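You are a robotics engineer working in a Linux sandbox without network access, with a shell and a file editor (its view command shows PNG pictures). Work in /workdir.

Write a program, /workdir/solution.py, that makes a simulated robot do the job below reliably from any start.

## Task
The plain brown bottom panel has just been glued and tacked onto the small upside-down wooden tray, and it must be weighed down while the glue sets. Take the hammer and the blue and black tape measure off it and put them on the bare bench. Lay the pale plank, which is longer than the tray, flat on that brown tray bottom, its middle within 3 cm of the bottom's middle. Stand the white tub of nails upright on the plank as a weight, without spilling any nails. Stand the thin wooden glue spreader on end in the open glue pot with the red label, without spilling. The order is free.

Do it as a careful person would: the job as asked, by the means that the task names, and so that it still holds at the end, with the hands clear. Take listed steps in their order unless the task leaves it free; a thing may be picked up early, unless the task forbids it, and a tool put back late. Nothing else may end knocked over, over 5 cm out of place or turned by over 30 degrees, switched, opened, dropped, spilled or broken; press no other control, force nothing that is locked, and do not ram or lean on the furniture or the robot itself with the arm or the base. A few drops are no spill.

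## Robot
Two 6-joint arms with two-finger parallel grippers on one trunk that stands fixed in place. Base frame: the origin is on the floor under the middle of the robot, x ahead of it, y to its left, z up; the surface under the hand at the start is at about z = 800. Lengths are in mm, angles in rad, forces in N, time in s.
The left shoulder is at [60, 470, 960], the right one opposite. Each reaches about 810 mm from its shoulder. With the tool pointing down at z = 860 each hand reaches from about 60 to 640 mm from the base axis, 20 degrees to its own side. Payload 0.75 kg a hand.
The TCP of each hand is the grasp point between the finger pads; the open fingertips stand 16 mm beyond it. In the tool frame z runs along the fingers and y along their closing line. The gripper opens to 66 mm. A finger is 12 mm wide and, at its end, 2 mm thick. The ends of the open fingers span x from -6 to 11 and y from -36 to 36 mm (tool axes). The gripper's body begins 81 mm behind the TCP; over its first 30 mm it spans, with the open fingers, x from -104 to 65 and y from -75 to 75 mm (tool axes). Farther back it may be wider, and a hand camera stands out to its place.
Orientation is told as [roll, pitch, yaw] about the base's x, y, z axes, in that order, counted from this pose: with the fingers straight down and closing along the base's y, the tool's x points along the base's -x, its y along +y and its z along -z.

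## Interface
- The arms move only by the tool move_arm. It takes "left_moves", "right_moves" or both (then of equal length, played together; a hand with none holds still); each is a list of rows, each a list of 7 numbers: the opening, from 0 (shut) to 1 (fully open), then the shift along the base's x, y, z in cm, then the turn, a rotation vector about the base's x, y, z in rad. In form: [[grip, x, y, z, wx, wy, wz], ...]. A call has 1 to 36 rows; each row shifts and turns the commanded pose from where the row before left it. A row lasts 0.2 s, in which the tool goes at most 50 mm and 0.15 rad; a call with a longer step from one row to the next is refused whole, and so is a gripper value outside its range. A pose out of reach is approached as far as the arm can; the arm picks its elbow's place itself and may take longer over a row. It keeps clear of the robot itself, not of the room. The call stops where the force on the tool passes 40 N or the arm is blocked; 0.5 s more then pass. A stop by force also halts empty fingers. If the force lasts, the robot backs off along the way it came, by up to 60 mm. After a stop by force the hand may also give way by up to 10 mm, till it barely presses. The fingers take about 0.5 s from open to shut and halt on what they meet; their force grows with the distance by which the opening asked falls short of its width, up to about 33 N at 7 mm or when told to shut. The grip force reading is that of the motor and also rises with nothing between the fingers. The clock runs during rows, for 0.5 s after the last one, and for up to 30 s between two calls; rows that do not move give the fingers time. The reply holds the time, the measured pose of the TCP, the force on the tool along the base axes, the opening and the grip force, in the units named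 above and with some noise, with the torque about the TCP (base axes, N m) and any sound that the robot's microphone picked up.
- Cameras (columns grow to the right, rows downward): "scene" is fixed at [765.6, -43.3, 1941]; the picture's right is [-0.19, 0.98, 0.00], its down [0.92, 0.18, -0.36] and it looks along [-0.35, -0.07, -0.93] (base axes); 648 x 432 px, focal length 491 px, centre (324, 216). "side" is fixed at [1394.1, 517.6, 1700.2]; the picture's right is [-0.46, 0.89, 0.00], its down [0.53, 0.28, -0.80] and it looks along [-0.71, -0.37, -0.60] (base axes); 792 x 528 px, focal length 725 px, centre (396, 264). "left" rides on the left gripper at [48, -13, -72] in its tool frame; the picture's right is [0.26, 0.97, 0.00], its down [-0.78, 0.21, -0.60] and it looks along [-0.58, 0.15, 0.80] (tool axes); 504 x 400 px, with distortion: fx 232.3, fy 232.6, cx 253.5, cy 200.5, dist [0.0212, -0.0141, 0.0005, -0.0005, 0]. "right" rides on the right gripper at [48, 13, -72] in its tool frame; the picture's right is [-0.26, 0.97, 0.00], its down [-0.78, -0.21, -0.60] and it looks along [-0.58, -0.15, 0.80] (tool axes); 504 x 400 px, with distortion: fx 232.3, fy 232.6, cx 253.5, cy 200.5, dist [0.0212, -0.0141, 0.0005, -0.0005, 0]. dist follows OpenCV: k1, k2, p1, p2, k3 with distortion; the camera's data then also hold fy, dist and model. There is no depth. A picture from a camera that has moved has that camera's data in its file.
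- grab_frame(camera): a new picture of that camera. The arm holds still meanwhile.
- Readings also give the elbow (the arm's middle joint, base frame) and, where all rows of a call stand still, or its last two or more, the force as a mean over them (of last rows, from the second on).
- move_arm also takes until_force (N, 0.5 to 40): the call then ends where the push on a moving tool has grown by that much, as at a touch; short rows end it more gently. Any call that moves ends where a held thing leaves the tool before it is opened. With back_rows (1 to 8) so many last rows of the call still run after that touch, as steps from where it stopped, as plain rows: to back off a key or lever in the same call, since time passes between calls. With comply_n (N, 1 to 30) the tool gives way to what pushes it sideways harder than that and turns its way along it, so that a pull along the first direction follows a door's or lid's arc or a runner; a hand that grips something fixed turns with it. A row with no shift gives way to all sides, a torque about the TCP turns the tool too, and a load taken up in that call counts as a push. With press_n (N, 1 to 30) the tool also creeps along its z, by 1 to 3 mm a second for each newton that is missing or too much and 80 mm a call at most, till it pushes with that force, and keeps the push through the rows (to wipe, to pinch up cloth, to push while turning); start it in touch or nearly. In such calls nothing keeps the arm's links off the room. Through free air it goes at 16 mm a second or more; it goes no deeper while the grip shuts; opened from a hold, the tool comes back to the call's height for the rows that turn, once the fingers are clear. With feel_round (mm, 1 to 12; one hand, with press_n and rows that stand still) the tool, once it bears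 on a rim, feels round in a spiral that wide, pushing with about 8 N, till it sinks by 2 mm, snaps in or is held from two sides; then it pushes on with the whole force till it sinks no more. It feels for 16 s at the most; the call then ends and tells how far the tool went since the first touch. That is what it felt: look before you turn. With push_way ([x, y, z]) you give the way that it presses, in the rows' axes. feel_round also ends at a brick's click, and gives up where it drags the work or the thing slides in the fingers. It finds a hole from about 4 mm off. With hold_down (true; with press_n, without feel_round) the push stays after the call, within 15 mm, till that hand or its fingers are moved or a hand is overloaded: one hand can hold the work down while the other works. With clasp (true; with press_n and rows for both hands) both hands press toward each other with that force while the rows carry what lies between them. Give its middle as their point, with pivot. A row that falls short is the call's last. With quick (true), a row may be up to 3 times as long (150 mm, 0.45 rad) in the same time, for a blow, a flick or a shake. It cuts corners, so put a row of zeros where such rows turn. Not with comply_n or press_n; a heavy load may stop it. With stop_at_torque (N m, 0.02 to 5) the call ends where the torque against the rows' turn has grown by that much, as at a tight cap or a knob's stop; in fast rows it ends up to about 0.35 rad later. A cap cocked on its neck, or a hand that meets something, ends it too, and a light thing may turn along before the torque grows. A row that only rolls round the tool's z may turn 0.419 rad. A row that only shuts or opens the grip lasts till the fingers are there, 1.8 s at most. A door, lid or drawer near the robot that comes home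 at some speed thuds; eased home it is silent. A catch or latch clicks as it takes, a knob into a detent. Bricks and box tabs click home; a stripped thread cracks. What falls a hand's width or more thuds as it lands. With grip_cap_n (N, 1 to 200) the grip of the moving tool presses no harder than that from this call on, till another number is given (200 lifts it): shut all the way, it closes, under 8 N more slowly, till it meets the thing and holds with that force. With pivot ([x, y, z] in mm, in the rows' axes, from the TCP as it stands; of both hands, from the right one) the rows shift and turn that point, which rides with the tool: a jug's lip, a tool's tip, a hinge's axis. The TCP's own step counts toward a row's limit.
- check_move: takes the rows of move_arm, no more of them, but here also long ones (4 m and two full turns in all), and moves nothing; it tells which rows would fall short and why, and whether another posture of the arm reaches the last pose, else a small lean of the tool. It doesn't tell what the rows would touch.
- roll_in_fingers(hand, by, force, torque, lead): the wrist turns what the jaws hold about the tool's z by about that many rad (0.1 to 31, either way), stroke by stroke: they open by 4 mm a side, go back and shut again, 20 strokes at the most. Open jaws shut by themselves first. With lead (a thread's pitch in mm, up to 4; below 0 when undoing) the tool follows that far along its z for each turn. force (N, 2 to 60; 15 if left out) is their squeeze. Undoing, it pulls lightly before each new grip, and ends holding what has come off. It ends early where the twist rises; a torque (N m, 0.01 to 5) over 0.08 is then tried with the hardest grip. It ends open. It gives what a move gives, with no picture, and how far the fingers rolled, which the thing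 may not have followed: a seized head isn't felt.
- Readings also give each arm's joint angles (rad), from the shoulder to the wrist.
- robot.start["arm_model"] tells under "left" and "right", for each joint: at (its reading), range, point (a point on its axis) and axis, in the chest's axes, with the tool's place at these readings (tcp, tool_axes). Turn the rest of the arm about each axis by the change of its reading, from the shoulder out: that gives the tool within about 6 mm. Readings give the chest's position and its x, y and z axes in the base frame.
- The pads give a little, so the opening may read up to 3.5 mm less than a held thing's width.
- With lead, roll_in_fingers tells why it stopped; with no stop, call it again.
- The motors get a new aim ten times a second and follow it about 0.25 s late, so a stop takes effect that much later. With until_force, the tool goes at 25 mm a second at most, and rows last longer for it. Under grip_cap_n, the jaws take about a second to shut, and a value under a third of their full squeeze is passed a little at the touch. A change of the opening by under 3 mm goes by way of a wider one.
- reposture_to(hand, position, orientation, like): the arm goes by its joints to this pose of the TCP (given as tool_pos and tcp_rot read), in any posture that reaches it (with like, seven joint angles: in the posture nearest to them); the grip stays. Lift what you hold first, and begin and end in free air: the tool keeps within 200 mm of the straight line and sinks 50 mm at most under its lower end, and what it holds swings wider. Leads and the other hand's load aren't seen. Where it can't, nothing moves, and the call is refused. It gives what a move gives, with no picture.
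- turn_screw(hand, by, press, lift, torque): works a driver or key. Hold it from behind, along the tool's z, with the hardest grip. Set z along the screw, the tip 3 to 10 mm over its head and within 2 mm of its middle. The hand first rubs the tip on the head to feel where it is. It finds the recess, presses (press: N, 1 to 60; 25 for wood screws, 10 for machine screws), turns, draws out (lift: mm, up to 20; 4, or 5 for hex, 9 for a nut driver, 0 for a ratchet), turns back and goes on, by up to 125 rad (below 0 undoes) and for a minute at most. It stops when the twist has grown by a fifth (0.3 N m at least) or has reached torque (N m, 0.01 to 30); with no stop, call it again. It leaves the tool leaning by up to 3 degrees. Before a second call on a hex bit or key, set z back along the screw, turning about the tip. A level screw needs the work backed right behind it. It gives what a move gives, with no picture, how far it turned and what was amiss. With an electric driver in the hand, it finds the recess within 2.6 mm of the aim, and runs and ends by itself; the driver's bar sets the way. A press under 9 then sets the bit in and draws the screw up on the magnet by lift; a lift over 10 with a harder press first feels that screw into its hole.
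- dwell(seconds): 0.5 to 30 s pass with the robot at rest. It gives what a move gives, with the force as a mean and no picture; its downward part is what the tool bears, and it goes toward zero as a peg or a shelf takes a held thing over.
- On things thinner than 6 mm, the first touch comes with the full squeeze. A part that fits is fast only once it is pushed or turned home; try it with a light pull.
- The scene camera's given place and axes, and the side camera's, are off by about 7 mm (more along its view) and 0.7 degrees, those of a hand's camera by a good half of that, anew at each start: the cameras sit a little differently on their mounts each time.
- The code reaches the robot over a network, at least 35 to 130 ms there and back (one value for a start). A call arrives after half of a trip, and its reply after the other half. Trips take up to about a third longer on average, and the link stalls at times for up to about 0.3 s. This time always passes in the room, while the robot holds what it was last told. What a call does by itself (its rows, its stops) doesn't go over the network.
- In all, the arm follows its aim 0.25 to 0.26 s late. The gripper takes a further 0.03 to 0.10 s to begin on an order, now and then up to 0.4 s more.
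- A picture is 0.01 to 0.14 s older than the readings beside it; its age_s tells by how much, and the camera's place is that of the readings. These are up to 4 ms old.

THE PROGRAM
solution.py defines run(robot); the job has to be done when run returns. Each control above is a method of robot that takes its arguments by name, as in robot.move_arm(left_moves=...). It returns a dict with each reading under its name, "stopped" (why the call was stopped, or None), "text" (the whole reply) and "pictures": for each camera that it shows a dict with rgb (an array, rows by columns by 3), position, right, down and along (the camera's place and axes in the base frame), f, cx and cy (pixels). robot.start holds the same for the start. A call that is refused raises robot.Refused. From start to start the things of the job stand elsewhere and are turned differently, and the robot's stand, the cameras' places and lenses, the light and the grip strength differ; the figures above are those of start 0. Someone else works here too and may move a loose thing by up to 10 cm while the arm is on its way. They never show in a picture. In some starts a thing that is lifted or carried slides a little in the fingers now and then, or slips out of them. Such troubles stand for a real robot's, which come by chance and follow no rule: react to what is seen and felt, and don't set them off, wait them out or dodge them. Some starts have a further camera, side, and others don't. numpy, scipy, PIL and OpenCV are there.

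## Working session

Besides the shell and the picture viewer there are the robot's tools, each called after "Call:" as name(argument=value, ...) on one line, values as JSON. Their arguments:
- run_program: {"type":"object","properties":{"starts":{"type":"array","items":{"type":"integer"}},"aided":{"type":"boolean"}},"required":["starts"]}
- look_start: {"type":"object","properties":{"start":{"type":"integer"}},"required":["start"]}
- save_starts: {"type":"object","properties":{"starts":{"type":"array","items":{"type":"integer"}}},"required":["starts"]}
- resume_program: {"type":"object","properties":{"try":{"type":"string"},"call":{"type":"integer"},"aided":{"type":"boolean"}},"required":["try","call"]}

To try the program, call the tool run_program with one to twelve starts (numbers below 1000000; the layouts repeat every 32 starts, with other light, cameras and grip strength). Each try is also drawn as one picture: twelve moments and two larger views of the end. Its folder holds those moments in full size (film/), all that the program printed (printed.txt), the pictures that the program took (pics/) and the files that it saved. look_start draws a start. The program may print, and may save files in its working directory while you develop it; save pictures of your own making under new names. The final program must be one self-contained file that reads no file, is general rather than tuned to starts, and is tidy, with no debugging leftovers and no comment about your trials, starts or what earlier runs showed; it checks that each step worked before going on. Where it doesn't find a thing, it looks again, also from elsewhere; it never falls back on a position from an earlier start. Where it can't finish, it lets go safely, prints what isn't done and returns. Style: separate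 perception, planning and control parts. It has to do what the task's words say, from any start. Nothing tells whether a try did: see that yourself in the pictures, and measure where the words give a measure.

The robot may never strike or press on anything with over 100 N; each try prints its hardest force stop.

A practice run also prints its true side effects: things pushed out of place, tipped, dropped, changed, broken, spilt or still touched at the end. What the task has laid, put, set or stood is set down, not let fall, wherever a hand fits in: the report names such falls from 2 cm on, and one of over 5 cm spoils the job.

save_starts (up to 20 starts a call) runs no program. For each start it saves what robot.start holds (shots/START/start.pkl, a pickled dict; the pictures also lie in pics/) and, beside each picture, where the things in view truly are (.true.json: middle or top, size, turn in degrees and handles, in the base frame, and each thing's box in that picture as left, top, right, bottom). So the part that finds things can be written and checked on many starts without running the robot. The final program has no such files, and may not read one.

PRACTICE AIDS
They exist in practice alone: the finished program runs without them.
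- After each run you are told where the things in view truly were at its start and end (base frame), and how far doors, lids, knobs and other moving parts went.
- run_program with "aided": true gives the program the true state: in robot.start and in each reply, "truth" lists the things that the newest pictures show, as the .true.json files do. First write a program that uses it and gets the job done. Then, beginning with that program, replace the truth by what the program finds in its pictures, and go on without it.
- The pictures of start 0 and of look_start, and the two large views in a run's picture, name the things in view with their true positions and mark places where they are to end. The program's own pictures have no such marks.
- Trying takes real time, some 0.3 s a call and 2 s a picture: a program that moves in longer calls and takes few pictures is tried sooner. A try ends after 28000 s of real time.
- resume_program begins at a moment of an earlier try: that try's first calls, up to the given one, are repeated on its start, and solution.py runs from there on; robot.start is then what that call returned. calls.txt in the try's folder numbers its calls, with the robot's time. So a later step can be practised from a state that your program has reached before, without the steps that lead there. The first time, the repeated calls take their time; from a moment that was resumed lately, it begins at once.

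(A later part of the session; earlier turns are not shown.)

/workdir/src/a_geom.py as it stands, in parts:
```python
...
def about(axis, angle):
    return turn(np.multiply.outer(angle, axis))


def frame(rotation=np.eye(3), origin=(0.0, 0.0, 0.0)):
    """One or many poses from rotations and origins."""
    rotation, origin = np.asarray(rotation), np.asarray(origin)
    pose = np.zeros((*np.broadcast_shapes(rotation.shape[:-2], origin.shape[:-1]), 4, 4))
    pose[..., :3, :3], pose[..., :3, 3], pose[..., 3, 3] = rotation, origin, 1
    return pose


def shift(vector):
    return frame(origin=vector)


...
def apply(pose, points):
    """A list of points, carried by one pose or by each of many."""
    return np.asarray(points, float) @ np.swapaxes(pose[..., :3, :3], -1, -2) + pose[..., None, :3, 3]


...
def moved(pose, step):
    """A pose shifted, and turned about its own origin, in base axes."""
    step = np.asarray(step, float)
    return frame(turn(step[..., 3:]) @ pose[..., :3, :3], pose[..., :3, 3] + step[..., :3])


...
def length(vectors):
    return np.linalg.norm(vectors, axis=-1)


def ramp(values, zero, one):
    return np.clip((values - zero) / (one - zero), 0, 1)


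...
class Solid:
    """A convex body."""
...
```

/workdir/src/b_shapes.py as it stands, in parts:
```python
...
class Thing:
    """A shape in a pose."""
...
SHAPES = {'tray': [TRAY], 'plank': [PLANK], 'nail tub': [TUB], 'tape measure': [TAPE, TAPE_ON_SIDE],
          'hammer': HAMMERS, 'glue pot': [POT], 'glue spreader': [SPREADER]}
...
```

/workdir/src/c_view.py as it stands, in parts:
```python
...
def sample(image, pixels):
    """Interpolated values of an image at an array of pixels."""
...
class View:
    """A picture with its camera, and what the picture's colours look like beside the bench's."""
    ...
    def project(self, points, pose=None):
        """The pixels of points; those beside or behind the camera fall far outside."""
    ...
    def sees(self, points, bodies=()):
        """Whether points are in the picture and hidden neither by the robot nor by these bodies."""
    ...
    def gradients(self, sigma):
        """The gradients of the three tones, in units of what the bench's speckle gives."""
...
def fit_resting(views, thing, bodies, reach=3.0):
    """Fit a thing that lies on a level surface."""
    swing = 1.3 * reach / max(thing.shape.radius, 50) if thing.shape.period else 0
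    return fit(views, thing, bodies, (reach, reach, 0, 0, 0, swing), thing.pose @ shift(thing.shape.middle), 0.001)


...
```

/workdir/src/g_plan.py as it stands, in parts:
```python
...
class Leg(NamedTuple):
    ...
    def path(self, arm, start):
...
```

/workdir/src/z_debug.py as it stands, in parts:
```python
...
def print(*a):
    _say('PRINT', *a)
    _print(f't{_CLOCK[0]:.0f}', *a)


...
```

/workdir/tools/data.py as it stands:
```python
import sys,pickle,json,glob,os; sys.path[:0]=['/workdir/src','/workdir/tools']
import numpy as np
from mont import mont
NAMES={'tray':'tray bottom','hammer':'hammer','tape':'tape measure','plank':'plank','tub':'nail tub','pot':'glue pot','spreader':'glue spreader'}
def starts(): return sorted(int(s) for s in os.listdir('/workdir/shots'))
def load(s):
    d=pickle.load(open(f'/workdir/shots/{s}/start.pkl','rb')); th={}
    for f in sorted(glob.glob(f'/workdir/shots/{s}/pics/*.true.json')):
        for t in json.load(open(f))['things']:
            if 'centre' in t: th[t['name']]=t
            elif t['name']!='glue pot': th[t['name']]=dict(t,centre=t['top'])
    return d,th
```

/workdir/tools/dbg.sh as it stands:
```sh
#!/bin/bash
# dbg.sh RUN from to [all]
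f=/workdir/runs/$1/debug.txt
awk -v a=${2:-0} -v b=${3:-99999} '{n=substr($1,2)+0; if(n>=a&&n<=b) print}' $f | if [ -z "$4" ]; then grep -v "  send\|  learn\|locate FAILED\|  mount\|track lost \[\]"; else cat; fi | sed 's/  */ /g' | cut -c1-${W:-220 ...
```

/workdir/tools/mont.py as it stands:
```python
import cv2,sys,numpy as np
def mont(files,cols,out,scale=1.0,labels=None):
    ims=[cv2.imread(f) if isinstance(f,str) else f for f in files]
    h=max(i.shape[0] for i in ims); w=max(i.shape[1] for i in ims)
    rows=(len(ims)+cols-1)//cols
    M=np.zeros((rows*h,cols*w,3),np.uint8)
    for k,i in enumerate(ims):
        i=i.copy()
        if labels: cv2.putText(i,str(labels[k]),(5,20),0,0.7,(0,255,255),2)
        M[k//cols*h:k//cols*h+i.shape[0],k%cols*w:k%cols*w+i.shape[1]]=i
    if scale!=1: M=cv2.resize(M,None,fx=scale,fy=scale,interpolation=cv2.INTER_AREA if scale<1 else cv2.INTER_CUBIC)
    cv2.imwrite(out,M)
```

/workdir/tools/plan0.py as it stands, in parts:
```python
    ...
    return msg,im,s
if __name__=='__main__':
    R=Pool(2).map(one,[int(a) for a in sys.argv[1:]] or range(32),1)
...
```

```bash
cd /workdir && W=250 tools/dbg.sh 014_start58 0 700 all | grep "track\|find" | sed "s/'tape meas[^']*', 'hammer[^']*',//; s/'glue pot[^']*',//" | awk 'NR>14' | cut -c1-170 | head -60
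```

```text
[113 t215] track lost [] ['tray [556. -54. 826.] 89', 'plank [ 399. -185. 810.] 90', 'nail tub [603. 180. 827.] 0',   'glue spre [521. 577. 804.] -136']
[128 t232] track lost [] ['tray [556. -54. 826.] 89', 'plank [ 327. -202. 839.] 90', 'nail tub [603. 180. 827.] 0',   'glue spre [521. 577. 804.] -136']
[145 t247] track lost [] ['tray [556. -54. 826.] 89', 'plank [ 327. -205. 810.] 89', 'nail tub [603. 180. 827.] 0',   'glue spre [521. 577. 804.] -136']
[148 t254] track lost [] ['tray [556. -54. 826.] 89', 'plank [ 327. -203. 810.] 89', 'nail tub [603. 180. 827.] 0',   'glue spre [521. 577. 804.] -136']
[153 t278] track lost [] ['tray [557. -54. 826.] 90', 'plank [ 327. -204. 810.] 89', 'nail tub [603. 180. 827.] 0',   'glue spre [521. 577. 804.] -136']
[157 t283] track lost [] ['tray [557. -54. 826.] 90', 'plank [ 326. -204. 810.] 89', 'nail tub [603. 180. 827.] 0',   'glue spre [521. 577. 804.] -136']
[174 t306] track lost [] ['tray [556. -53. 826.] 90', 'plank [560. -53. 890.] 104', 'nail tub [604. 181. 827.] 0',   'glue spre [521. 577. 804.] -136']
[193 t323] track lost [] ['tray [556. -53. 826.] 90', 'plank [556. -53. 862.] 103', 'nail tub [604. 181. 827.] 0',   'glue spre [521. 577. 804.] -136']
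[196 t333] track lost [] ['tray [555. -52. 826.] 90', 'plank [556. -51. 862.] 103', 'nail tub [603. 180. 827.] 0',   'glue spre [521. 577. 804.] -136']
[199 t344] track lost [] ['tray [555. -51. 826.] 90', 'plank [555. -51. 862.] 103', 'nail tub [603. 179. 827.] 0',   'glue spre [521. 577. 804.] -136']
[203 t349] track lost [] ['tray [555. -51. 826.] 90', 'plank [555. -51. 862.] 103', 'nail tub [602. 181. 827.] 0',   'glue spre [521. 577. 804.] -136']
[220 t372] track lost [] ['tray [555. -51. 826.] 90', 'plank [555. -51. 862.] 103', 'nail tub [557. -53. 927.] -2',   'glue spre [521. 577. 804.] -136']
[235 t386] track lost [] ['tray [555. -51. 826.] 90', 'plank [555. -51. 862.] 103', 'nail tub [556. -48. 899.] -2',   'glue spre [521. 577. 804.] -136']
[238 t397] track lost [] ['tray [555. -51. 826.] 90', 'plank [556. -51. 862.] 103', 'nail tub [558. -50. 899.] -2',   'glue spre [521. 577. 804.] -136']
[242 t410] track lost [] ['tray [555. -51. 826.] 90', 'plank [556. -52. 862.] 103', 'nail tub [558. -50. 899.] -2',   'glue spre [520. 576. 804.] -136']
[246 t414] track lost [] ['tray [555. -51. 826.] 90', 'plank [556. -51. 862.] 103', 'nail tub [558. -50. 899.] -2',   'glue spre [520. 577. 804.] -136']
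[260 t437] track lost [] ['tray [555. -51. 826.] 90', 'plank [556. -51. 862.] 103', 'nail tub [558. -50. 899.] -2',   'glue spre [520. 577. 804.] -136']
[264 t449] track lost [] ['tray [555. -51. 826.] 90', 'plank [556. -51. 862.] 103', 'nail tub [558. -50. 899.] -2',   'glue spre [517. 574. 804.] -136']
[268 t454] track lost [] ['tray [555. -51. 826.] 90', 'plank [556. -51. 862.] 103', 'nail tub [558. -50. 899.] -2',   'glue spre [515. 574. 804.] -134']
[284 t479] track lost [] ['tray [555. -51. 826.] 90', 'plank [556. -52. 862.] 103', 'nail tub [558. -50. 899.] -2',   'glue spre [519. 579. 804.] -134']
[288 t492] track lost [] ['tray [555. -51. 826.] 90', 'plank [556. -51. 862.] 103', 'nail tub [558. -50. 899.] -2',   'glue spre [517. 573. 804.] -136']
[291 t496] track lost [] ['tray [555. -51. 826.] 90', 'plank [556. -51. 862.] 103', 'nail tub [558. -50. 899.] -2',   'glue spre [514. 574. 804.] -134']
[304 t518] track lost [] ['tray [555. -51. 826.] 90', 'plank [556. -52. 862.] 103', 'nail tub [558. -50. 899.] -2',   'glue spre [518. 580. 804.] -133']
[308 t532] track lost [] ['tray [555. -51. 826.] 90', 'plank [556. -51. 862.] 103', 'nail tub [558. -50. 899.] -2',   'glue spre [516. 576. 804.] -134']
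[311 t535] track lost [] ['tray [554. -52. 826.] 89', 'plank [556. -51. 862.] 103', 'nail tub [559. -49. 899.] -2',   'glue spre [514. 575. 804.] -134']
[324 t558] track lost [] ['tray [555. -52. 826.] 88', 'plank [556. -51. 862.] 103', 'nail tub [558. -50. 899.] 0',   'glue spre [517. 578. 805.] -133']
[328 t571] track lost [] ['tray [556. -52. 826.] 84', 'plank [556. -51. 862.] 103', 'nail tub [558. -50. 899.] 0',   'glue spre [515. 572. 805.] -136']
[332 t575] track lost [] ['tray [544. -45. 826.] 80', 'plank [556. -51. 862.] 103', 'nail tub [558. -50. 899.] 0',   'glue spre [410. 471. 804.] 42']
[336 t586] track lost ['tray'] ['tray [544. -45. 826.] 80', 'plank [556. -51. 862.] 103', 'nail tub [558. -50. 899.] 0',   'glue spre [520. 578. 804.] -
[336 t586] find ['tray MISSING']
[346 t616] find ['tray [575. 678. 826.] 82']
[349 t629] track lost [] ['plank [556. -52. 862.] 103', 'nail tub [557. -49. 899.] 0',   'glue spre [520. 578. 804.] -135', 'tray [575. 678. 826.] 82']
[353 t634] track lost [] ['plank [556. -52. 862.] 103', 'nail tub [557. -50. 899.] 0',   'glue spre [520. 578. 804.] -135', 'tray [575. 678. 826.] 82']
[371 t658] track lost [] ['plank [556. -51. 862.] 103', 'nail tub [ 387. -219. 853.] 15',   'glue spre [520. 578. 804.] -135', 'tray [575. 678. 826.] 82
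[385 t670] track lost [] ['plank [556. -51. 862.] 103', 'nail tub [ 390. -226. 827.] 15',   'glue spre [520. 578. 804.] -135', 'tray [575. 678. 826.] 82
[388 t677] track lost [] ['plank [556. -51. 862.] 103', 'nail tub [ 389. -227. 827.] 15',   'glue spre [520. 578. 804.] -135', 'tray [575. 678. 826.] 82
[392 t710] track lost [] ['plank [555. -52. 862.] 103', 'nail tub [ 389. -226. 827.] 15',   'glue spre [520. 578. 804.] -135', 'tray [575. 678. 826.] 82
[396 t714] track lost [] ['plank [556. -52. 862.] 103', 'nail tub [ 389. -227. 827.] 15',   'glue spre [520. 578. 804.] -135', 'tray [575. 678. 826.] 82
[416 t746] track lost [] ['plank [574. 676. 886.] -98', 'nail tub [ 389. -227. 827.] 15',   'glue spre [520. 578. 804.] -135', 'tray [575. 678. 826.] 82
[437 t764] track lost [] ['plank [580. 673. 862.] -102', 'nail tub [ 389. -227. 827.] 15',   'glue spre [520. 578. 804.] -135', 'tray [575. 678. 826.] 8
[440 t771] track lost [] ['plank [580. 673. 862.] -102', 'nail tub [ 389. -227. 827.] 15',   'glue spre [520. 578. 804.] -135', 'tray [575. 678. 826.] 8
[443 t784] track lost [] ['plank [580. 673. 862.] -102', 'nail tub [ 390. -227. 827.] 15',   'glue spre [520. 578. 804.] -135', 'tray [575. 678. 826.] 8
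[446 t787] track lost [] ['plank [580. 673. 862.] -102', 'nail tub [ 389. -227. 827.] 15',   'glue spre [520. 578. 804.] -135', 'tray [575. 678. 826.] 8
[461 t804] track lost [] ['plank [580. 673. 862.] -102', 'nail tub [372. -54. 853.] 45',   'glue spre [520. 578. 804.] -135', 'tray [575. 678. 826.] 82'
[475 t817] track lost [] ['plank [580. 673. 862.] -102', 'nail tub [370. -55. 827.] 45',   'glue spre [520. 578. 804.] -135', 'tray [575. 678. 826.] 82'
[478 t826] track lost [] ['plank [580. 673. 862.] -102', 'nail tub [370. -54. 827.] 45',   'glue spre [520. 578. 804.] -135', 'tray [575. 678. 826.] 82'
[481 t837] track lost [] ['plank [580. 676. 862.] -105', 'nail tub [371. -53. 827.] 45',   'glue spre [520. 578. 804.] -135', 'tray [565. 693. 826.] 78'
[484 t847] track lost [] ['plank [580. 676. 862.] -105', 'nail tub [370. -54. 827.] 45',   'glue spre [520. 578. 804.] -135', 'tray [565. 693. 826.] 78'
[487 t857] track lost [] ['plank [582. 678. 862.] -106', 'nail tub [371. -53. 827.] 45',   'glue spre [520. 578. 804.] -135', 'tray [568. 698. 826.] 77'
[490 t860] track lost [] ['plank [582. 678. 862.] -106', 'nail tub [371. -53. 827.] 45',   'glue spre [520. 578. 804.] -135', 'tray [568. 698. 826.] 77'
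[510 t893] track lost ['plank', 'hammer'] ['plank [582. 678. 862.] -106', 'nail tub [589. 691. 926.] 134',   'glue spre [525. 565. 804.] -143', 'tray [5
[514 t897] track lost ['plank', 'hammer'] ['plank [582. 678. 862.] -106', 'nail tub [587. 691. 922.] 134',   'glue spre [527. 564. 804.] -145', 'tray [5
[518 t901] track lost ['plank', 'hammer'] ['plank [582. 678. 862.] -106', 'nail tub [586. 691. 920.] 134',   'glue spre [526. 564. 804.] -144', 'tray [5
[522 t906] track lost ['plank', 'hammer'] ['plank [582. 678. 862.] -106', 'nail tub [585. 689. 920.] 134',   'glue spre [527. 563. 804.] -145', 'tray [5
[529 t924] track lost ['hammer'] ['plank [582. 678. 862.] -106', 'nail tub [550. 320. 852.] 14',   'glue spre [527. 563. 804.] -145', 'tray [568. 698. 8
[543 t938] track lost [] ['plank [582. 678. 862.] -106', 'nail tub [549. 321. 827.] 14',   'glue spre [527. 563. 804.] -145', 'tray [568. 698. 826.] 77'
[546 t944] track lost ['hammer'] ['plank [582. 678. 862.] -106', 'nail tub [550. 320. 827.] 14',   'glue spre [527. 563. 804.] -145', 'tray [568. 698. 8
[546 t944] find ['hammer MISSING']
[557 t975] find ['hammer [ 497. -360. 812.] -107']
[561 t1002] track lost ['tray'] ['plank [592. 694. 862.] 82', 'nail tub [550. 320. 827.] 14', 'tape meas [ 566. -370. 834.] 77',  'glue spre [517. 563. 804.] -140', 'tray
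```

```bash
cd /workdir && python3 - <<'E'
import sys,glob; sys.path.insert(0,'tools')
from mont import mont
import pickle
L,S=pickle.load(open('runs/014_start58/log.pkl','rb'))
f=sorted(x for x in glob.glob('runs/014_start58/pics/*.png') if '/000_' not in x)
print(len(f),len(S))
idx={s['call']:x for s,x in zip(S,f)}
calls=[s['call'] for s in S]
print(calls[:8],[c for c in calls if 236<c<250])
sel=[calls[0],calls[1],calls[2],238,241,245]
mont([idx[c] for c in sel],3,'view/m.png',0.8,labels=sel)
E
```

```text
173 173
[7, 9, 11, 14, 16, 20, 21, 24] [238, 241, 242, 245, 246]
```

View /workdir/view/m.png

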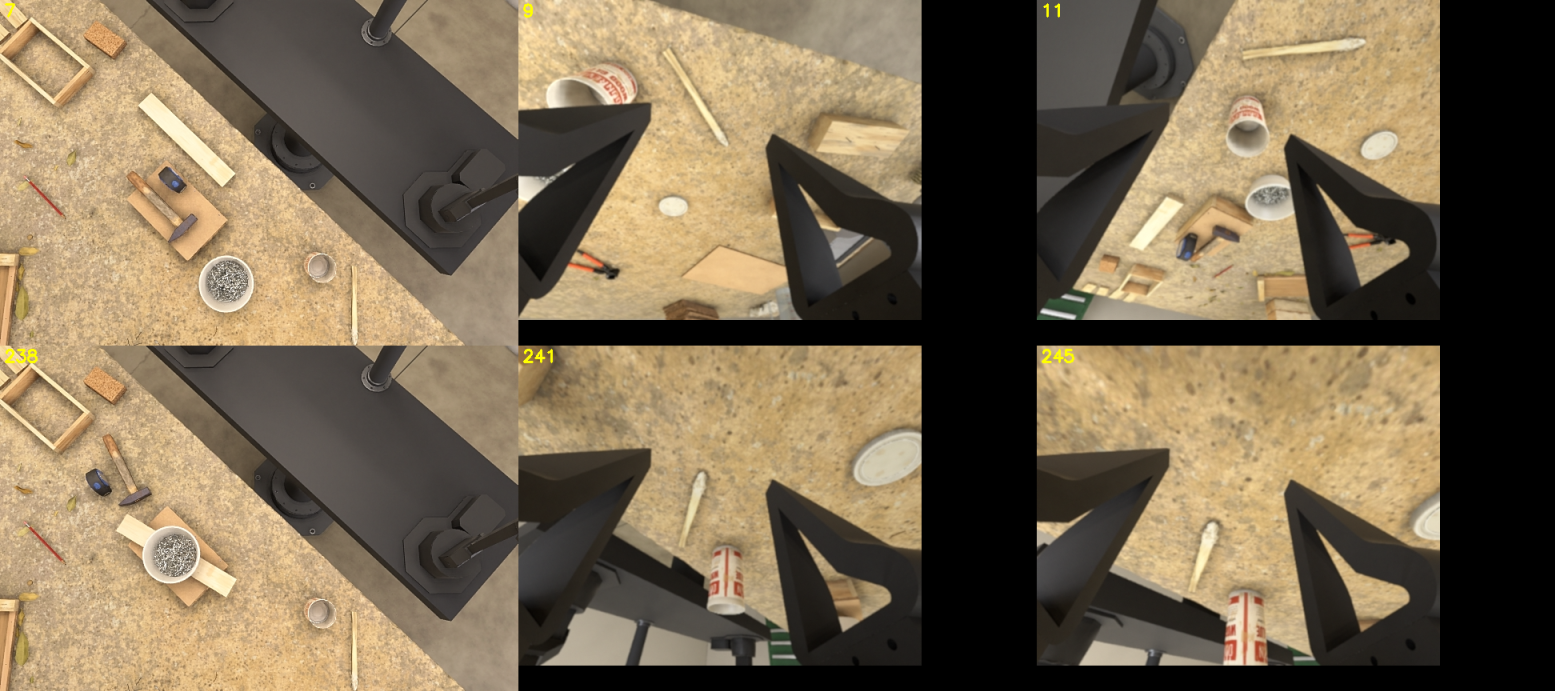

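```bash
cd /workdir && W=170 tools/dbg.sh 014_start33 60 86 all | grep -v "track\|learn" | head -30; echo; W=150 tools/dbg.sh 014_start33 87 500 | grep -v "HELD\|TAKEN" | sed "s/array//g"
```

```text
[60 t118] PLAN hammer aside_goal ('right', 12.0, 'tips', array([42., -0., 8.]), 'z', array([-5.6, 3.2, -7.6]), 'direct', True)
[61 t130] send r 33 [ 437.1 687.4 -121.4 -2.4 -40.4 134.7] -> [ 574.1 -74.8 1001.4] F [-18.6 -13. -2. ] open 65.5
[64 t136] send r 5 [ 0.1 1. -88.2 -0.4 0.2 0.2] -> [575.1 -72.8 917.4] F [4.8 0.7 6.2] open 65.5
[67 t142] send r 2 [0. 0. 0. 0. 0. 0.] -> [574. -71.9 914.6] F [3.6 1.1 4.4] open 47.6
[68 t143] send r 1 [ 2.7 2.1 -8.2 -0.5 0.2 -0.2] -> [576.4 -72. 904.8] F [-21.7 -14.3 -1.1] open 47.6
[69 t144] send r 1 [ 0.3 2.2 1.6 0.2 0. -0.1] -> [576.8 -68.7 906.5] F [-16.8 -11. -0.2] open 47.6
[70 t146] send r 5 [ 7.7 12.5 -18.5 0.1 -0. 0.1] -> [582.2 -57.6 887. ] F [-21.5 -14.1 1.2] open 47.6
[71 t147] send r 2 [ 6.1 8.1 -8.2 -0.1 -0.2 -0.1] -> [589.5 -48.6 878.8] F [-24.5 -15.8 -0.1] open 47.6
[72 t147] send r 1 [ 0.6 2.4 -4.4 -0.2 0.1 0.1] -> [590.7 -46.4 873.7] F [-25.5 -16.2 0.5] open 47.6
[73 t148] send r 2 [0. 0. 0. 0. 0. 0.] -> [590.4 -45.2 874.8] F [-7.8 -5.5 3.8] open 26.0
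[73 t148] TAKEN hammer open 26.0 grip 27.7
[74 t148] locate FAILED
[74 t148] HELD hammer [581. -94. 864.] -112 tilt 5.6 TRUE [588.0, -83.0, 863.0] yaw 67.0 tilt 1 z [850.0, 877.0] open 26.0
[75 t150] send r 5 [ 0.1 -0.1 24. -0.1 -0. 0. ] -> [588.2 -46.4 880.1] F [-21.2 -13.5 -5.7] open 25.5
[76 t152] send r 5 [ 2.3 1.3 18.6 1.2 -1.3 -0.1] -> [589.2 -44.7 887.5] F [10. 5.8 -5.7] open 25.5
[77 t153] STOPPED stopped in row 2 (right hand): the force on the tool passed its limit at 40 N (the readings are from after the stop); the commanded pose is now the meas
[77 t153] PRINT Setback: the right arm stopped: stopped in row 2 (right hand): the force on the tool passed its limit at 40 N (the readings are from after the stop); the 
[78 t154] send r 2 [0. 0. 0. 0. 0. 0.] -> [590.1 -44.8 886.9] F [14.8 9.1 2.7] open 25.3
[79 t158] send r 16 [-149.7 -218.5 3.9 3. 4.5 -0.1] -> [ 440.3 -264.8 886.7] F [15.6 4.5 -9.7] open 25.7
[80 t160] send r 2 [ 1.5 -0. -39.2 0.4 -1.2 -0.1] -> [ 442.6 -264.7 864.2] F [1.7 0.6 1.9] open 25.2
[81 t161] send r 2 [ -1.6 -0.8 -17.4 -0.6 2. -0.5] -> [ 439.2 -266.3 845.7] F [-1.5 -1.1 1.6] open 25.2
[82 t161] locate FAILED
[82 t161] HELD hammer [ 428. -315. 835.] -113 tilt 0.3 TRUE [437.0, -306.0, 845.0] yaw 68.0 tilt 16 z [804.0, 886.0] open 25.2
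[84 t163] send r 1 [ 1.9 0.8 -6.9 -0.1 -0.2 0.2] -> [ 439.8 -265.9 840. ] F [-6.7 -3.9 5.8] open 25.8
[85 t164] send r 1 [ 1.4 0.4 -8.3 -0.2 -0.1 0.1] -> [ 440.3 -265.7 830.6] F [-10.2 -4.9 6.7] open 25.9
[86 t164] send r 1 [ 0. 0. -3. 0. 0. 0.] -> [ 440.2 -265.8 827.5] F [-11.2 -5. 6. ] open 25.8

[90 t167] LOWERED [ 1.5 1.3 1.6 0.6 -0.1 -0.1] hammer [ 431. -313. 813.] -113
[98 t181] PLAN plank plank_goal ('right', 8.9, 'tips', ([-0., -0., 5.]), 'z', ([ 4.7, -0. , -8.8]), 'direct', False)
[129 t238] LOWERED [ 1.1 0.3 -0.5 0.4 -0. 0.1] plank [431. 20. 810.] 75
[138 t253] PLAN plank plank_goal ('right', 6.9, 'tips', ([-30., -0., 5.]), 'z', ([ 4.7, -0. , -8.8]), 'direct', True)
[145 t288] PRINT Setback: not where it was: plank
[151 t303] PLAN plank plank_goal ('left', 11.0, 'tips', ([-0. , 0. , 5.7]), 'z', ([-1.7, -0.7, -9.8]), 'direct', False)
[189 t373] LOWERED [ 3.9 -5.1 -1.2 -1.2 -1.1 -0.2] plank [299. 165. 809.] 90
[198 t387] PLAN plank plank_goal ('right', 6.7, 'tips', ([-45., -0., 5.]), 'z', ([ 4.7, -0. , -8.8]), 'direct', True)
[233 t456] LOWERED [ 0.5 1.9 0.3 0.8 -0.4 0.2] plank [575. -58. 863.] 76
[241 t470] PLAN nail tub tub_goal ('left', 2.6, 'tips', ([-43.5, 43.5, 27. ]), 'z', ([ 1.5, -1.5, -9.8]), 'direct', False)
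[278 t527] LOWERED [ 2.9 -3. -1.1 -0.5 -1. -0.2] nail tub [373. 47. 827.] -30
[287 t540] PLAN nail tub tub_goal ('right', 1.4, 'tips', ([-30.8, -53.3, 27. ]), 'z', ([-1.9, 3.5, -9.2]), 'direct', True)
[320 t586] LOWERED [ 2.2 2.6 -3.3 0.8 -0.8 0.2] nail tub [579. -45. 896.] -59
[328 t599] PLAN glue spreader pot_goal ('left', 1.5, 'tips', ([-41.8, -0. , 4.9]), 'z', ([ 4.8, -1.2, -8.6]), 'direct', True)
[365 t655] LOWERED [ 0.2 -1.3 -5.7 0.3 -0.4 -0.5] glue spre [412. 241. 903.] 40
[375 t670] track lost ['tray'] ['tray [540. -30. 826.] 106', 'plank [574. -60. 860.] 76', 'nail tub [570. -46. 897.] 0', 'tape meas [ 551. -306. 834.]
[375 t670] find ['tray MISSING']
[385 t699] find ['tray [ 456. -539. 826.] 93']
[385 t699] PLAN nail tub aside_goal ('right', 3.6, 'tips', ([-61.6, 0. , 27. ]), 'z', ([ 1.9, 4.7, -8.6]), 'direct', True)
[389 t713] track lost ['tray'] ['plank [574. -60. 860.] 76', 'nail tub [571. -46. 897.] 0', 'tape meas [ 552. -315. 834.] 87', 'hammer [ 433. -310. 81
[392 t717] track lost ['tray'] ['plank [574. -60. 860.] 76', 'nail tub [571. -46. 897.] 0', 'tape meas [ 555. -317. 834.] 76', 'hammer [ 435. -306. 81
[409 t740] track lost ['tray'] ['plank [574. -60. 860.] 76', 'nail tub [ 324. -250. 851.] 30', 'tape meas [ 555. -317. 834.] 76', 'hammer [ 435. -297.
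[417 t748] LOWERED [ 1.5 1.4 -0.2 0.7 -0.4 -0.2] nail tub [ 327. -249. 828.] 30
[425 t758] track lost ['tray'] ['plank [574. -60. 860.] 76', 'nail tub [ 328. -257. 827.] 30', 'tape meas [ 555. -317. 834.] 76', 'hammer [ 434. -311.
[425 t758] find ['tray [576. -45. 826.] 88']
[435 t786] find ['tray [576. -46. 826.] 89']
[435 t786] PLAN tape measure aside_goal None
[435 t786] PLAN nail tub tub_goal ('right', 3.3, 'tips', ([-43.5, -43.5, 27. ]), 'z', ([ 0.3, 2.7, -9.6]), 'direct', True)
[466 t828] LOWERED [-0.6 -0.6 -0.1 0.3 -0.8 0.2] nail tub [573. -61. 898.] -29
[473 t842] PRINT cpu 253 calls 474
```

```bash
cd /workdir && cat > tools/runlog.py <<'E'
from det0 import *
from i_job import *
np.set_printoptions(suppress=True,linewidth=190,precision=1)
ALL=[shape for shapes in SHAPES.values() for shape in shapes]
TNAME={'tray':'tray bottom'}
class Run:
    def __init__(s,name):
        s.name=name; s.dir='/workdir/runs/'+name
        s.log,s.states=pickle.load(open(s.dir+'/log.pkl','rb'))
        f=sorted((x for x in glob.glob(s.dir+'/pics/*.png') if '/000_' not in x),key=lambda x:int(os.path.basename(x).split('_')[0]))
        s.files={st['call']:x for st,x in zip(s.states,f)}; s.state={st['call']:st for st in s.states}
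    def view(s,call):
        st=s.state[call]; p=dict(s.log[call][2]['pictures'][st['camera']]); p['rgb']=cv2.imread(s.files[call])[...,::-1]
        v=View(p); v.pose=st['pose']; v._blockers=[(Solid(c,pl),m) for c,pl,m in st['blockers']]
        return v
    def things(s,call): return {n:Thing(ALL[i],p) for n,(i,p) in s.state[call]['things'].items()}
    def truth(s,call): return {t['name']:t for t in s.log[call][2].get('truth',[]) if 'centre' in t}
E
cd tools; python3 - <<'E'
from runlog import *
for n in ('014_start47','014_start33'):
    r=Run(n)
    for i,(k,kw,rep) in enumerate(r.log):
        if rep.get('stopped'):
            side='left' if 'left_moves' in kw else 'right'; q=rep[side+'_joint angles']
            print(n,i,side,len(kw[side+'_moves']),rep[side+'_tool_pos'],'stretch',round(605.9*np.cos((q[3]-.196)/2)),q,rep[side+'_contact_force'])
E
cd ..; for s in 47 37 33 58; do echo $s; grep "HELD\|PLAN" runs/014_start$s/debug.txt | awk '/PLAN/{if(l)print l; l=$3 " " $4; match($0,/array\(\[[^,]*/); l=l " x" substr($0,RSTART+7,RLENGTH-7) ":"; next} {match($0,/tilt [0-9.nan]+ TRUE/); a=substr($0,RSTART+5,RLENGTH-10); match($0,/yaw [-0-9.]+ tilt [0-9]+/); b=substr($0,RSTART,RLENGTH); sub(/.*tilt /,"",b); l=l " " a "/" b " o" $NF} END{print l}' | grep / ; done
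```

```text
014_start47 127 right 36 [518.5, -128.8, 887.6] stretch 599 [0.511, 1.038, 0.0, 0.494, 0.375, 1.716, 1.398] [-30.2, -17.4, -4.8]
014_start47 293 left 15 [530.7, 321.1, 1104.6] stretch 604 [0.499, 0.735, 0.0, 0.368, -0.588, 2.117, 1.758] [12.8, -7.7, 1.9]
014_start33 77 right 2 [603.4, -41.3, 885.8] stretch 589 [0.574, 1.002, 0.0, 0.667, 0.419, 0.923, -0.777] [16.4, 9.8, 3.2]
47
PLAN tape x 0.: 0.1/0 o31.6 0.5/1 o31.6 0.2/0 o31.6 0.8/0 o31.6
PLAN hammer x26. : 0.0/0 o25.3 0.4/1 o25.3 0.1/1 o25.3 0.7/0 o25.0
PLAN plank x-0.: 0.3/0 o53.6 0.5/0 o53.6 0.1/2 o53.6 1.2/0 o53.6
PLAN plank x-0.: 0.6/0 o53.6 0.9/2 o53.6 0.1/1 o53.6 0.9/0 o53.7
PLAN nail x-53.3: 0.4/0 o3.7 0.5/1 o3.7 0.5/1 o3.7 0.7/0 o3.7
PLAN nail x 43.5: 0.4/0 o3.4 0.1/1 o3.4 0.3/1 o3.4 0.4/1 o3.0
PLAN glue x-42.: nan/0 o13.6 nan/1 o13.6
PLAN glue x-42.1: nan/1 o13.6 0.1/2 o13.6 91.1/95 o13.5 91.0/93 o13.5
37
PLAN tape x 0.: 0.3/1 o31.7 0.4/1 o31.7 0.7/1 o31.7 0.7/0 o31.7
PLAN hammer x  0. : 0.3/0 o22.6 0.5/0 o22.6 0.2/0 o22.6 0.7/0 o22.6
PLAN plank x 0.: 0.4/0 o53.4 0.4/1 o53.4 0.2/1 o53.4 1.1/0 o53.4
PLAN nail x-43.5: 0.3/2 o2.6 0.3/2 o2.6 0.6/2 o2.6 0.7/2 o2.9
PLAN glue x-42. : 0.2/0 o13.6 0.3/0 o13.5 90.2/91 o13.5 91.0/90 o13.5
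33
PLAN tape x-0.: 0.1/0 o31.6 0.9/1 o31.6 0.4/1 o31.6 0.5/0 o31.6
PLAN hammer x42.: 5.6/1 o26.0 0.3/16 o25.2 0.6/0 o25.8
PLAN plank x-0.: 0.2/0 o53.4 0.2/1 o53.4 0.3/1 o53.4 0.3/0 o53.4
PLAN plank x-0. : 4.0/0 o53.9 4.3/2 o53.9 0.6/4 o53.9 1.6/0 o53.4
PLAN plank x-45.: 0.3/0 o53.4 0.2/1 o53.4 0.5/0 o53.4 0.9/0 o53.4
PLAN nail x-43.5: 0.2/0 o3.1 0.3/0 o3.2 0.6/1 o3.2 1.1/0 o3.2
PLAN nail x-30.8: 0.1/4 o3.1 0.5/4 o3.1 0.5/4 o3.1 1.1/7 o3.3
PLAN glue x-41.8: 5.9/1 o13.1 5.9/1 o13.1 89.7/89 o13.1 90.2/89 o13.1 90.3/89 o13.1
PLAN nail x-61.6: 0.1/3 o3.2 0.9/1 o3.2 0.2/2 o3.2 0.8/2 o3.2
PLAN nail x-43.5: 0.2/0 o3.7 0.2/0 o3.7 2.4/3 o3.7 0.8/1 o3.7
58
PLAN tape x 0.: 0.2/1 o31.5 0.7/1 o31.5 0.2/1 o31.5 0.2/1 o31.5
PLAN hammer x  0.: 5.6/0 o23.2 5.7/5 o22.3 0.5/3 o22.1 1.3/0 o22.1
PLAN plank x-0.: 0.3/0 o53.4 0.2/1 o53.4 1.4/2 o53.4 1.0/1 o53.4
PLAN plank x45.: 0.2/0 o53.4 0.5/1 o53.4 0.8/2 o53.4 1.5/0 o53.4
PLAN nail x-61.6: 0.3/1 o3.7 0.5/2 o3.5 0.7/3 o3.5 0.3/3 o3.7
PLAN nail x-59.5: 0.3/0 o3.5 0.1/1 o3.6 0.3/1 o3.6 1.1/1 o3.6
PLAN plank x45. : 11.7/0 o55.5 11.1/1 o55.5 0.6/12 o55.3 0.9/16 o55.4
PLAN nail x-43.5: 0.4/1 o2.4 0.3/0 o2.4 0.3/1 o2.4 0.8/0 o2.4
PLAN nail x-15.9: 0.2/0 o3.6 0.4/0 o3.6 0.4/1 o3.6 0.1/1 o3.6 0.1/1 o3.6 0.4/1 o3.6 0.6/1 o3.6 0.7/0 o3.6
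PLAN plank x 0.: 0.5/11 o53.5 0.6/11 o53.5 0.5/11 o53.5 2.1/12 o53.5
PLAN nail x-15.9: 0.5/1 o3.5 0.5/1 o3.5 0.4/1 o3.5 2.3/16 o4.6
```

```bash
cd /workdir && cat >> tools/runlog.py <<'E'
KEY={v:k for k,v in NAMES.items()}; MINE={k:SH[k].name for k in SH}
def to_map(r):
    """planar similarity truth->map from the first survey"""
    c=[s['call'] for s in r.states if s['camera']=='scene'][1]; T=r.things(c); tr={}
    for s in r.states[:6]: tr.update(r.truth(s['call']))
    A=[];B=[]
    for n in ('tray bottom','plank','nail tub','glue pot','tape measure','hammer'):
        m=MINE[KEY[n]]
        if n in tr and m in T:
            b=apply(T[m].pose,[T[m].shape.middle])[0,:2]
            if length(b-tr[n]['centre'][:2])<40: A.append(tr[n]['centre'][:2]); B.append(b)
    A=np.array(A)@(1,1j);B=np.array(B)@(1,1j); a,b=A-A.mean(),B-B.mean(); k=(np.vdot(a,b)+1e4)/(np.vdot(a,a)+1e4)
    return lambda p:(lambda z:np.array([z.real,z.imag]))(k*(p[0]+1j*p[1]-A.mean())+B.mean()), np.angle(k)
def true_things(r):
    """for each state the true resting things in the map frame"""
    f,dy=to_map(r); last={}; out={}; hs=r.things([s['call'] for s in r.states if s['camera']=='scene'][1]).get('hammer')
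    for s in r.states:
        tr=r.truth(s['call']); fresh=set()
        for n,t in tr.items():
            if n not in KEY: continue
            k=KEY[n]; sh=hs.shape if k=='hammer' and hs else SH[k]; foot=t['foot_top_z'][0] if k!='tray' else 800
            rest=[h for h in (800,852,872) if abs(foot-h)<3]
            if not rest or t['tilt']>2: last.pop(sh.name,None); continue
            R=about(Z,np.radians(t['yaw'])+dy+(np.pi if k in('hammer','spreader') else 0))
            p=np.r_[f(t['centre']),0]-R@sh.middle; p[2]=rest[0]
            last[sh.name]=Thing(sh,frame(R,p)); fresh.add(sh.name)
        out[s['call']]=(dict(last),fresh)
    return out
E
cat > tools/hyp0.py <<'E'
"""true and displaced hypotheses, each after the usual small fit, stored for scoring experiments"""
from runlog import *
def one(name):
    r=Run(name); TT=true_things(r); rng=np.random.default_rng(1); out=[]; held=None
    for s in r.states:
        c=s['call']
        if s['camera']!='scene': held=s['load'] and ALL[s['load'][0]].name
        if s['camera']=='scene' and rng.random()<0.5: continue
        if name=='014_start58' and c>346 or name=='014_start33' and c>375: break
        v=r.view(c); T,fresh=TT[c]; T=dict(T); mine=r.things(c)
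        if held and held in mine: T[held]=mine[held]
        for n in fresh:
            if n==held: continue
            t=T[n]; others=[b for m,o in T.items() if m!=n for b in o.bodies if b.high[2]>t.place[2]+3]
            if s['camera']!='scene' and length(t.place-v.eye)>450: continue
            g,e=fit_resting([v],t,others,2.0)
            if not e: continue
            out.append((name,c,n,'true',ALL.index(t.shape),g.pose,e,others))
            for kind in ('far','along'):
                if kind=='along' and n not in('plank','glue spreader','tray','hammer'): continue
                d=rng.uniform(25,100); a=rng.uniform(0,6.28)
                p=moved(t.pose,np.r_[d*np.cos(a),d*np.sin(a),0,0,0,rng.normal(0,0.1)]) if kind=='far' else t.pose@shift((rng.choice([-1,1])*d,0,0))
                g,e=fit_resting([v],Thing(t.shape,p),others,2.0)
                if e: out.append((name,c,n,kind,ALL.index(t.shape),g.pose,e,others))
    return out
if __name__=='__main__':
    pickle.dump(sum(Pool(2).map(one,sys.argv[1:],1),[]),open('/tmp/hyp.pkl','wb'))
E
cd tools; export OMP_NUM_THREADS=1; time python3 hyp0.py 014_start58 014_start33 014_start47 014_start37
cat > hyp1.py <<'E'
from runlog import *
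from collections import defaultdict
def table(rows,title):
    print(title)
    G=defaultdict(list)
    for cam,n,kind,val in rows:
        if val is not None: G[cam,n,kind].append(val)
    for n in SHAPES:
        line=f'{n[-8:]:9s}'
        for cam in ('scene','hand'):
            t=G[cam,n,'true']; f=G[cam,n,'far']; a=G[cam,n,'along']
            P=lambda x,q:' '.join(f'{100*y:3.0f}' for y in np.percentile(x,q)) if len(x) else '  -   -'
            line+=f' | {cam} n{len(t):3d} true {P(t,[2,10,50])} far {P(f,[50,90,98])} along {P(a,[50,90])}'
        print(line)
def evaluate(fn,titles):
    H=pickle.load(open('/tmp/hyp.pkl','rb')); R={}; rows=[]; key=None
    for name,c,n,kind,si,pose,e,others in H:
        if name not in R: R[name]=Run(name)
        if key!=(name,c): key=(name,c); v=R[name].view(c)
        rows.append(('scene' if R[name].state[c]['camera']=='scene' else 'hand',n,kind,fn(v,Thing(ALL[si],pose),others,e),name,c))
    for i,t in enumerate(titles): table([(a,b,c,d[i]) for a,b,c,d,*_ in rows],t)
    return rows
if __name__=='__main__': evaluate(lambda v,t,o,e:[e],['old'])
E
python3 hyp1.py
```

```text
old
tray      | scene n 69 true  60  61  66 far  26  36  47 along  45  51 | hand n 96 true  57  62  69 far  34  62  75 along  51  74
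plank     | scene n 64 true  70  74  78 far  38  66  71 along  60  69 | hand n 77 true  54  68  79 far  44  68  77 along  72  81
nail tub  | scene n 65 true  79  81  82 far  31  42  65 along   -   - | hand n 35 true  56  66  76 far  31  39  46 along   -   -
 measure  | scene n 62 true  76  76  77 far  37  50  58 along   -   - | hand n 33 true  62  75  82 far  44  56  63 along   -   -
hammer    | scene n 65 true  65  67  70 far  37  45  52 along  46  53 | hand n 51 true  54  63  69 far  38  56  69 along  50  68
glue pot  | scene n 37 true  64  65  72 far  32  38  46 along   -   - | hand n 40 true  51  64  71 far  42  59  64 along   -   -
spreader  | scene n 63 true  56  57  59 far  28  50  66 along  54  69 | hand n 34 true  52  56  62 far  30  48  58 along  52  63
real	0m31.876s
user	0m59.047s
sys	0m0.326s
```

```bash
cd /workdir/tools && cat > hyp2.py <<'E'
from hyp1 import *
def runs(view,thing,bodies,mm,RUN=5):
    shape=thing.shape; loops=[(rim,[]) for rim in shape.rims]
    for body,placed in zip(shape.bodies,thing.bodies):
        rays=placed.corners-view.eye; pixels=view.project(placed.corners).astype(np.float32)
        if (rays@view.pose[:3,2]<5).any():
            across=np.linalg.svd(rays.mean(0)[None])[2]; pixels=(rays@across[1:].T/np.maximum(np.abs(rays@across[0]),1)[:,None]).astype(np.float32)
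        loops.append((body.corners[cv2.convexHull(pixels,returnPoints=False)[:,0]],[o for o in thing.bodies if o is not placed]))
    P=[];N=[];S=[]
    for loop,others in loops:
        loop=np.r_[loop,loop[:1]]; along=np.r_[0,np.cumsum(length(np.diff(loop,axis=0)))]; st=np.arange(0,along[-1],0.5)
        pts=apply(thing.pose,np.stack([np.interp(st,along,loop[:,a]) for a in range(3)],-1)); px=view.project(pts); steps=np.roll(px,-1,0)-px
        ch=np.unique(np.cumsum(np.minimum(length(steps)/2.5,0.5/mm))//1,return_index=True)[1]; ch=ch[:len(ch)//RUN*RUN]
        nr=steps[ch,::-1]*(1,-1)/(length(steps[ch])[:,None]+1e-9); seen=view.sees(pts[ch],list(bodies)+others).reshape(-1,RUN).all(1)
        P.append(px[ch].reshape(-1,RUN,2)[seen]); N.append(nr.reshape(-1,RUN,2)[seen]); S.append((view.focal[0]/((pts[ch]-view.eye)@view.pose[:3,2])).reshape(-1,RUN).mean(1)[seen])
    return map(np.concatenate,(P,N,S))
def fn(v,t,o,e):
    out=[]
    for mm in (3.0,):
        P,N,S=runs(v,t,o,mm)
        if len(P)<4: return [None]*6
        G=v.gradients(1.0)
        for tol in (0.8,1.5):
            step=np.maximum(0.5,S*tol/2); K=np.arange(-12,13)
            px=P[:,:,None]+N[:,:,None]*(step[:,None]*K)[:,None,:,None]
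            g=length(sum(sample(G[a],px)*N[:,:,None,a,None] for a in range(2)).mean(1))
            peak=g[:,10:15].max(1); med=np.median(g,1)
            out.append((peak/(peak+5)).mean())
            out.append(ramp(peak/(med+0.7),1.2,2.6).mean())
            out.append((ramp(peak/(med+0.7),1.0,2.0)*ramp(peak/g[:,6:19].max(1),0.5,0.9)*ramp(peak,2,4)).mean())
    return out
if __name__=='__main__': evaluate(fn,[f'tol{t} {k}' for t in (0.8,1.5) for k in ('abs','ratio','ratio+peak')])
E
time python3 hyp2.py | cut -c1-160
```

```text
tol0.8 abs
tray      | scene n 69 true  62  62  67 far  30  42  50 along  48  53 | hand n 85 true  56  62  69 far  35  60  81 along  52  75
plank     | scene n 64 true  74  76  80 far  43  70  73 along  63  71 | hand n 70 true  68  72  80 far  48  71  79 along  72  83
nail tub  | scene n 65 true  80  81  83 far  35  47  69 along   -   - | hand n 33 true  66  71  79 far  34  41  50 along   -   -
 measure  | scene n 61 true  78  78  81 far  41  53  60 along   -   - | hand n 28 true  74  76  83 far  45  56  61 along   -   -
hammer    | scene n 65 true  71  71  73 far  41  50  56 along  50  57 | hand n 47 true  57  67  72 far  39  59  73 along  51  68
glue pot  | scene n 37 true  66  67  73 far  35  43  51 along   -   - | hand n 39 true  59  67  73 far  46  58  69 along   -   -
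spreader  | scene n 63 true  67  69  71 far  32  55  75 along  62  78 | hand n 34 true  54  63  70 far  31  52  63 along  56  66
tol0.8 ratio
tray      | scene n 69 true  58  62  81 far   8  31  56 along  47  62 | hand n 85 true  51  62  90 far  12  55 100 along  54  96
plank     | scene n 64 true  84 100 100 far  30  80  87 along  69  83 | hand n 70 true  59  78  98 far  31  86  99 along  83  99
nail tub  | scene n 65 true  95  95  98 far   9  23  75 along   -   - | hand n 33 true  63  69  94 far  13  27  32 along   -   -
 measure  | scene n 61 true  62  65  74 far  21  35  50 along   -   - | hand n 28 true  42  51  66 far  22  32  46 along   -   -
hammer    | scene n 65 true  63  64  70 far  21  39  49 along  38  52 | hand n 47 true  25  42  64 far  16  49  66 along  33  60
glue pot  | scene n 37 true  67  69  75 far  11  18  28 along   -   - | hand n 39 true  14  38  59 far  19  41  54 along   -   -
spreader  | scene n 63 true  75  78  83 far  10  45  88 along  65 100 | hand n 34 true  45  52  70 far   4  38  53 along  43  69
tol0.8 ratio+peak
tray      | scene n 69 true  70  77  88 far  11  33  58 along  50  65 | hand n 85 true  67  78  97 far  17  57 100 along  58 100
plank     | scene n 64 true  81 100 100 far  31  79  88 along  71  85 | hand n 70 true  73  85 100 far  35  86 100 along  87 100
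nail tub  | scene n 65 true  99 100 100 far  16  30  63 along   -   - | hand n 33 true  66  70  92 far  19  33  41 along   -   -
 measure  | scene n 61 true  74  75  90 far  26  47  62 along   -   - | hand n 28 true  58  67  76 far  28  46  52 along   -   -
hammer    | scene n 65 true  69  72  79 far  26  43  54 along  44  56 | hand n 47 true  34  60  80 far  21  53  73 along  41  80
glue pot  | scene n 37 true  80  81  84 far  15  28  33 along   -   - | hand n 39 true  24  49  69 far  29  49  57 along   -   -
spreader  | scene n 63 true  70  71  81 far  15  44  88 along  61  98 | hand n 34 true  55  61  74 far   9  41  59 along  51  74
tol1.5 abs
tray      | scene n 69 true  62  62  67 far  30  42  50 along  48  53 | hand n 85 true  55  62  70 far  37  62  82 along  52  75
plank     | scene n 64 true  74  76  80 far  43  70  73 along  63  71 | hand n 70 true  67  72  80 far  49  73  79 along  73  83
nail tub  | scene n 65 true  80  81  83 far  35  47  69 along   -   - | hand n 33 true  67  72  79 far  35  42  51 along   -   -
 measure  | scene n 61 true  78  78  81 far  41  53  60 along   -   - | hand n 28 true  75  77  84 far  46  58  61 along   -   -
hammer    | scene n 65 true  71  71  73 far  41  50  56 along  50  57 | hand n 47 true  57  67  72 far  40  59  73 along  52  67
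glue pot  | scene n 37 true  66  67  73 far  35  43  51 along   -   - | hand n 39 true  60  67  74 far  46  58  70 along   -   -
spreader  | scene n 63 true  67  69  71 far  32  55  75 along  62  78 | hand n 34 true  55  64  70 far  31  53  64 along  57  67
tol1.5 ratio
tray      | scene n 69 true  58  62  81 far   8  31  56 along  47  62 | hand n 85 true  62  78  98 far  19  64 100 along  58 100
plank     | scene n 64 true  84 100 100 far  30  80  87 along  69  83 | hand n 70 true  79  82 100 far  37  87 100 along  88 100
nail tub  | scene n 65 true  95  95  98 far   9  23  75 along   -   - | hand n 33 true  73  79 100 far  17  29  34 along   -   -
 measure  | scene n 61 true  62  65  74 far  21  35  50 along   -   - | hand n 28 true  63  71  92 far  28  53  54 along   -   -
hammer    | scene n 65 true  63  64  70 far  21  39  49 along  38  52 | hand n 47 true  26  51  84 far  22  62  90 along  43  87
glue pot  | scene n 37 true  67  69  75 far  11  18  28 along   -   - | hand n 39 true  20  44  64 far  21  52  62 along   -   -
spreader  | scene n 63 true  75  78  83 far  10  45  88 along  65 100 | hand n 34 true  55  59  82 far   7  41  59 along  55  70
tol1.5 ratio+peak
tray      | scene n 69 true  70  77  88 far  11  33  58 along  50  65 | hand n 85 true  76  88 100 far  22  69 100 along  61 100
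plank     | scene n 64 true  81 100 100 far  31  79  88 along  71  85 | hand n 70 true  73  88 100 far  37  87 100 along  88 100
nail tub  | scene n 65 true  99 100 100 far  16  30  63 along   -   - | hand n 33 true  71  77  97 far  25  34  47 along   -   -
 measure  | scene n 61 true  74  75  90 far  26  47  62 along   -   - | hand n 28 true  75  79  86 far  34  48  56 along   -   -
hammer    | scene n 65 true  69  72  79 far  26  43  54 along  44  56 | hand n 47 true  44  62  87 far  29  65  74 along  48  74
glue pot  | scene n 37 true  80  81  84 far  15  28  33 along   -   - | hand n 39 true  26  54  72 far  29  50  58 along   -   -
spreader  | scene n 63 true  70  71  81 far  15  44  88 along  61  98 | hand n 34 true  57  61  78 far  13  43  63 along  55  76
real	0m13.339s
user	0m13.297s
sys	0m0.224s
```

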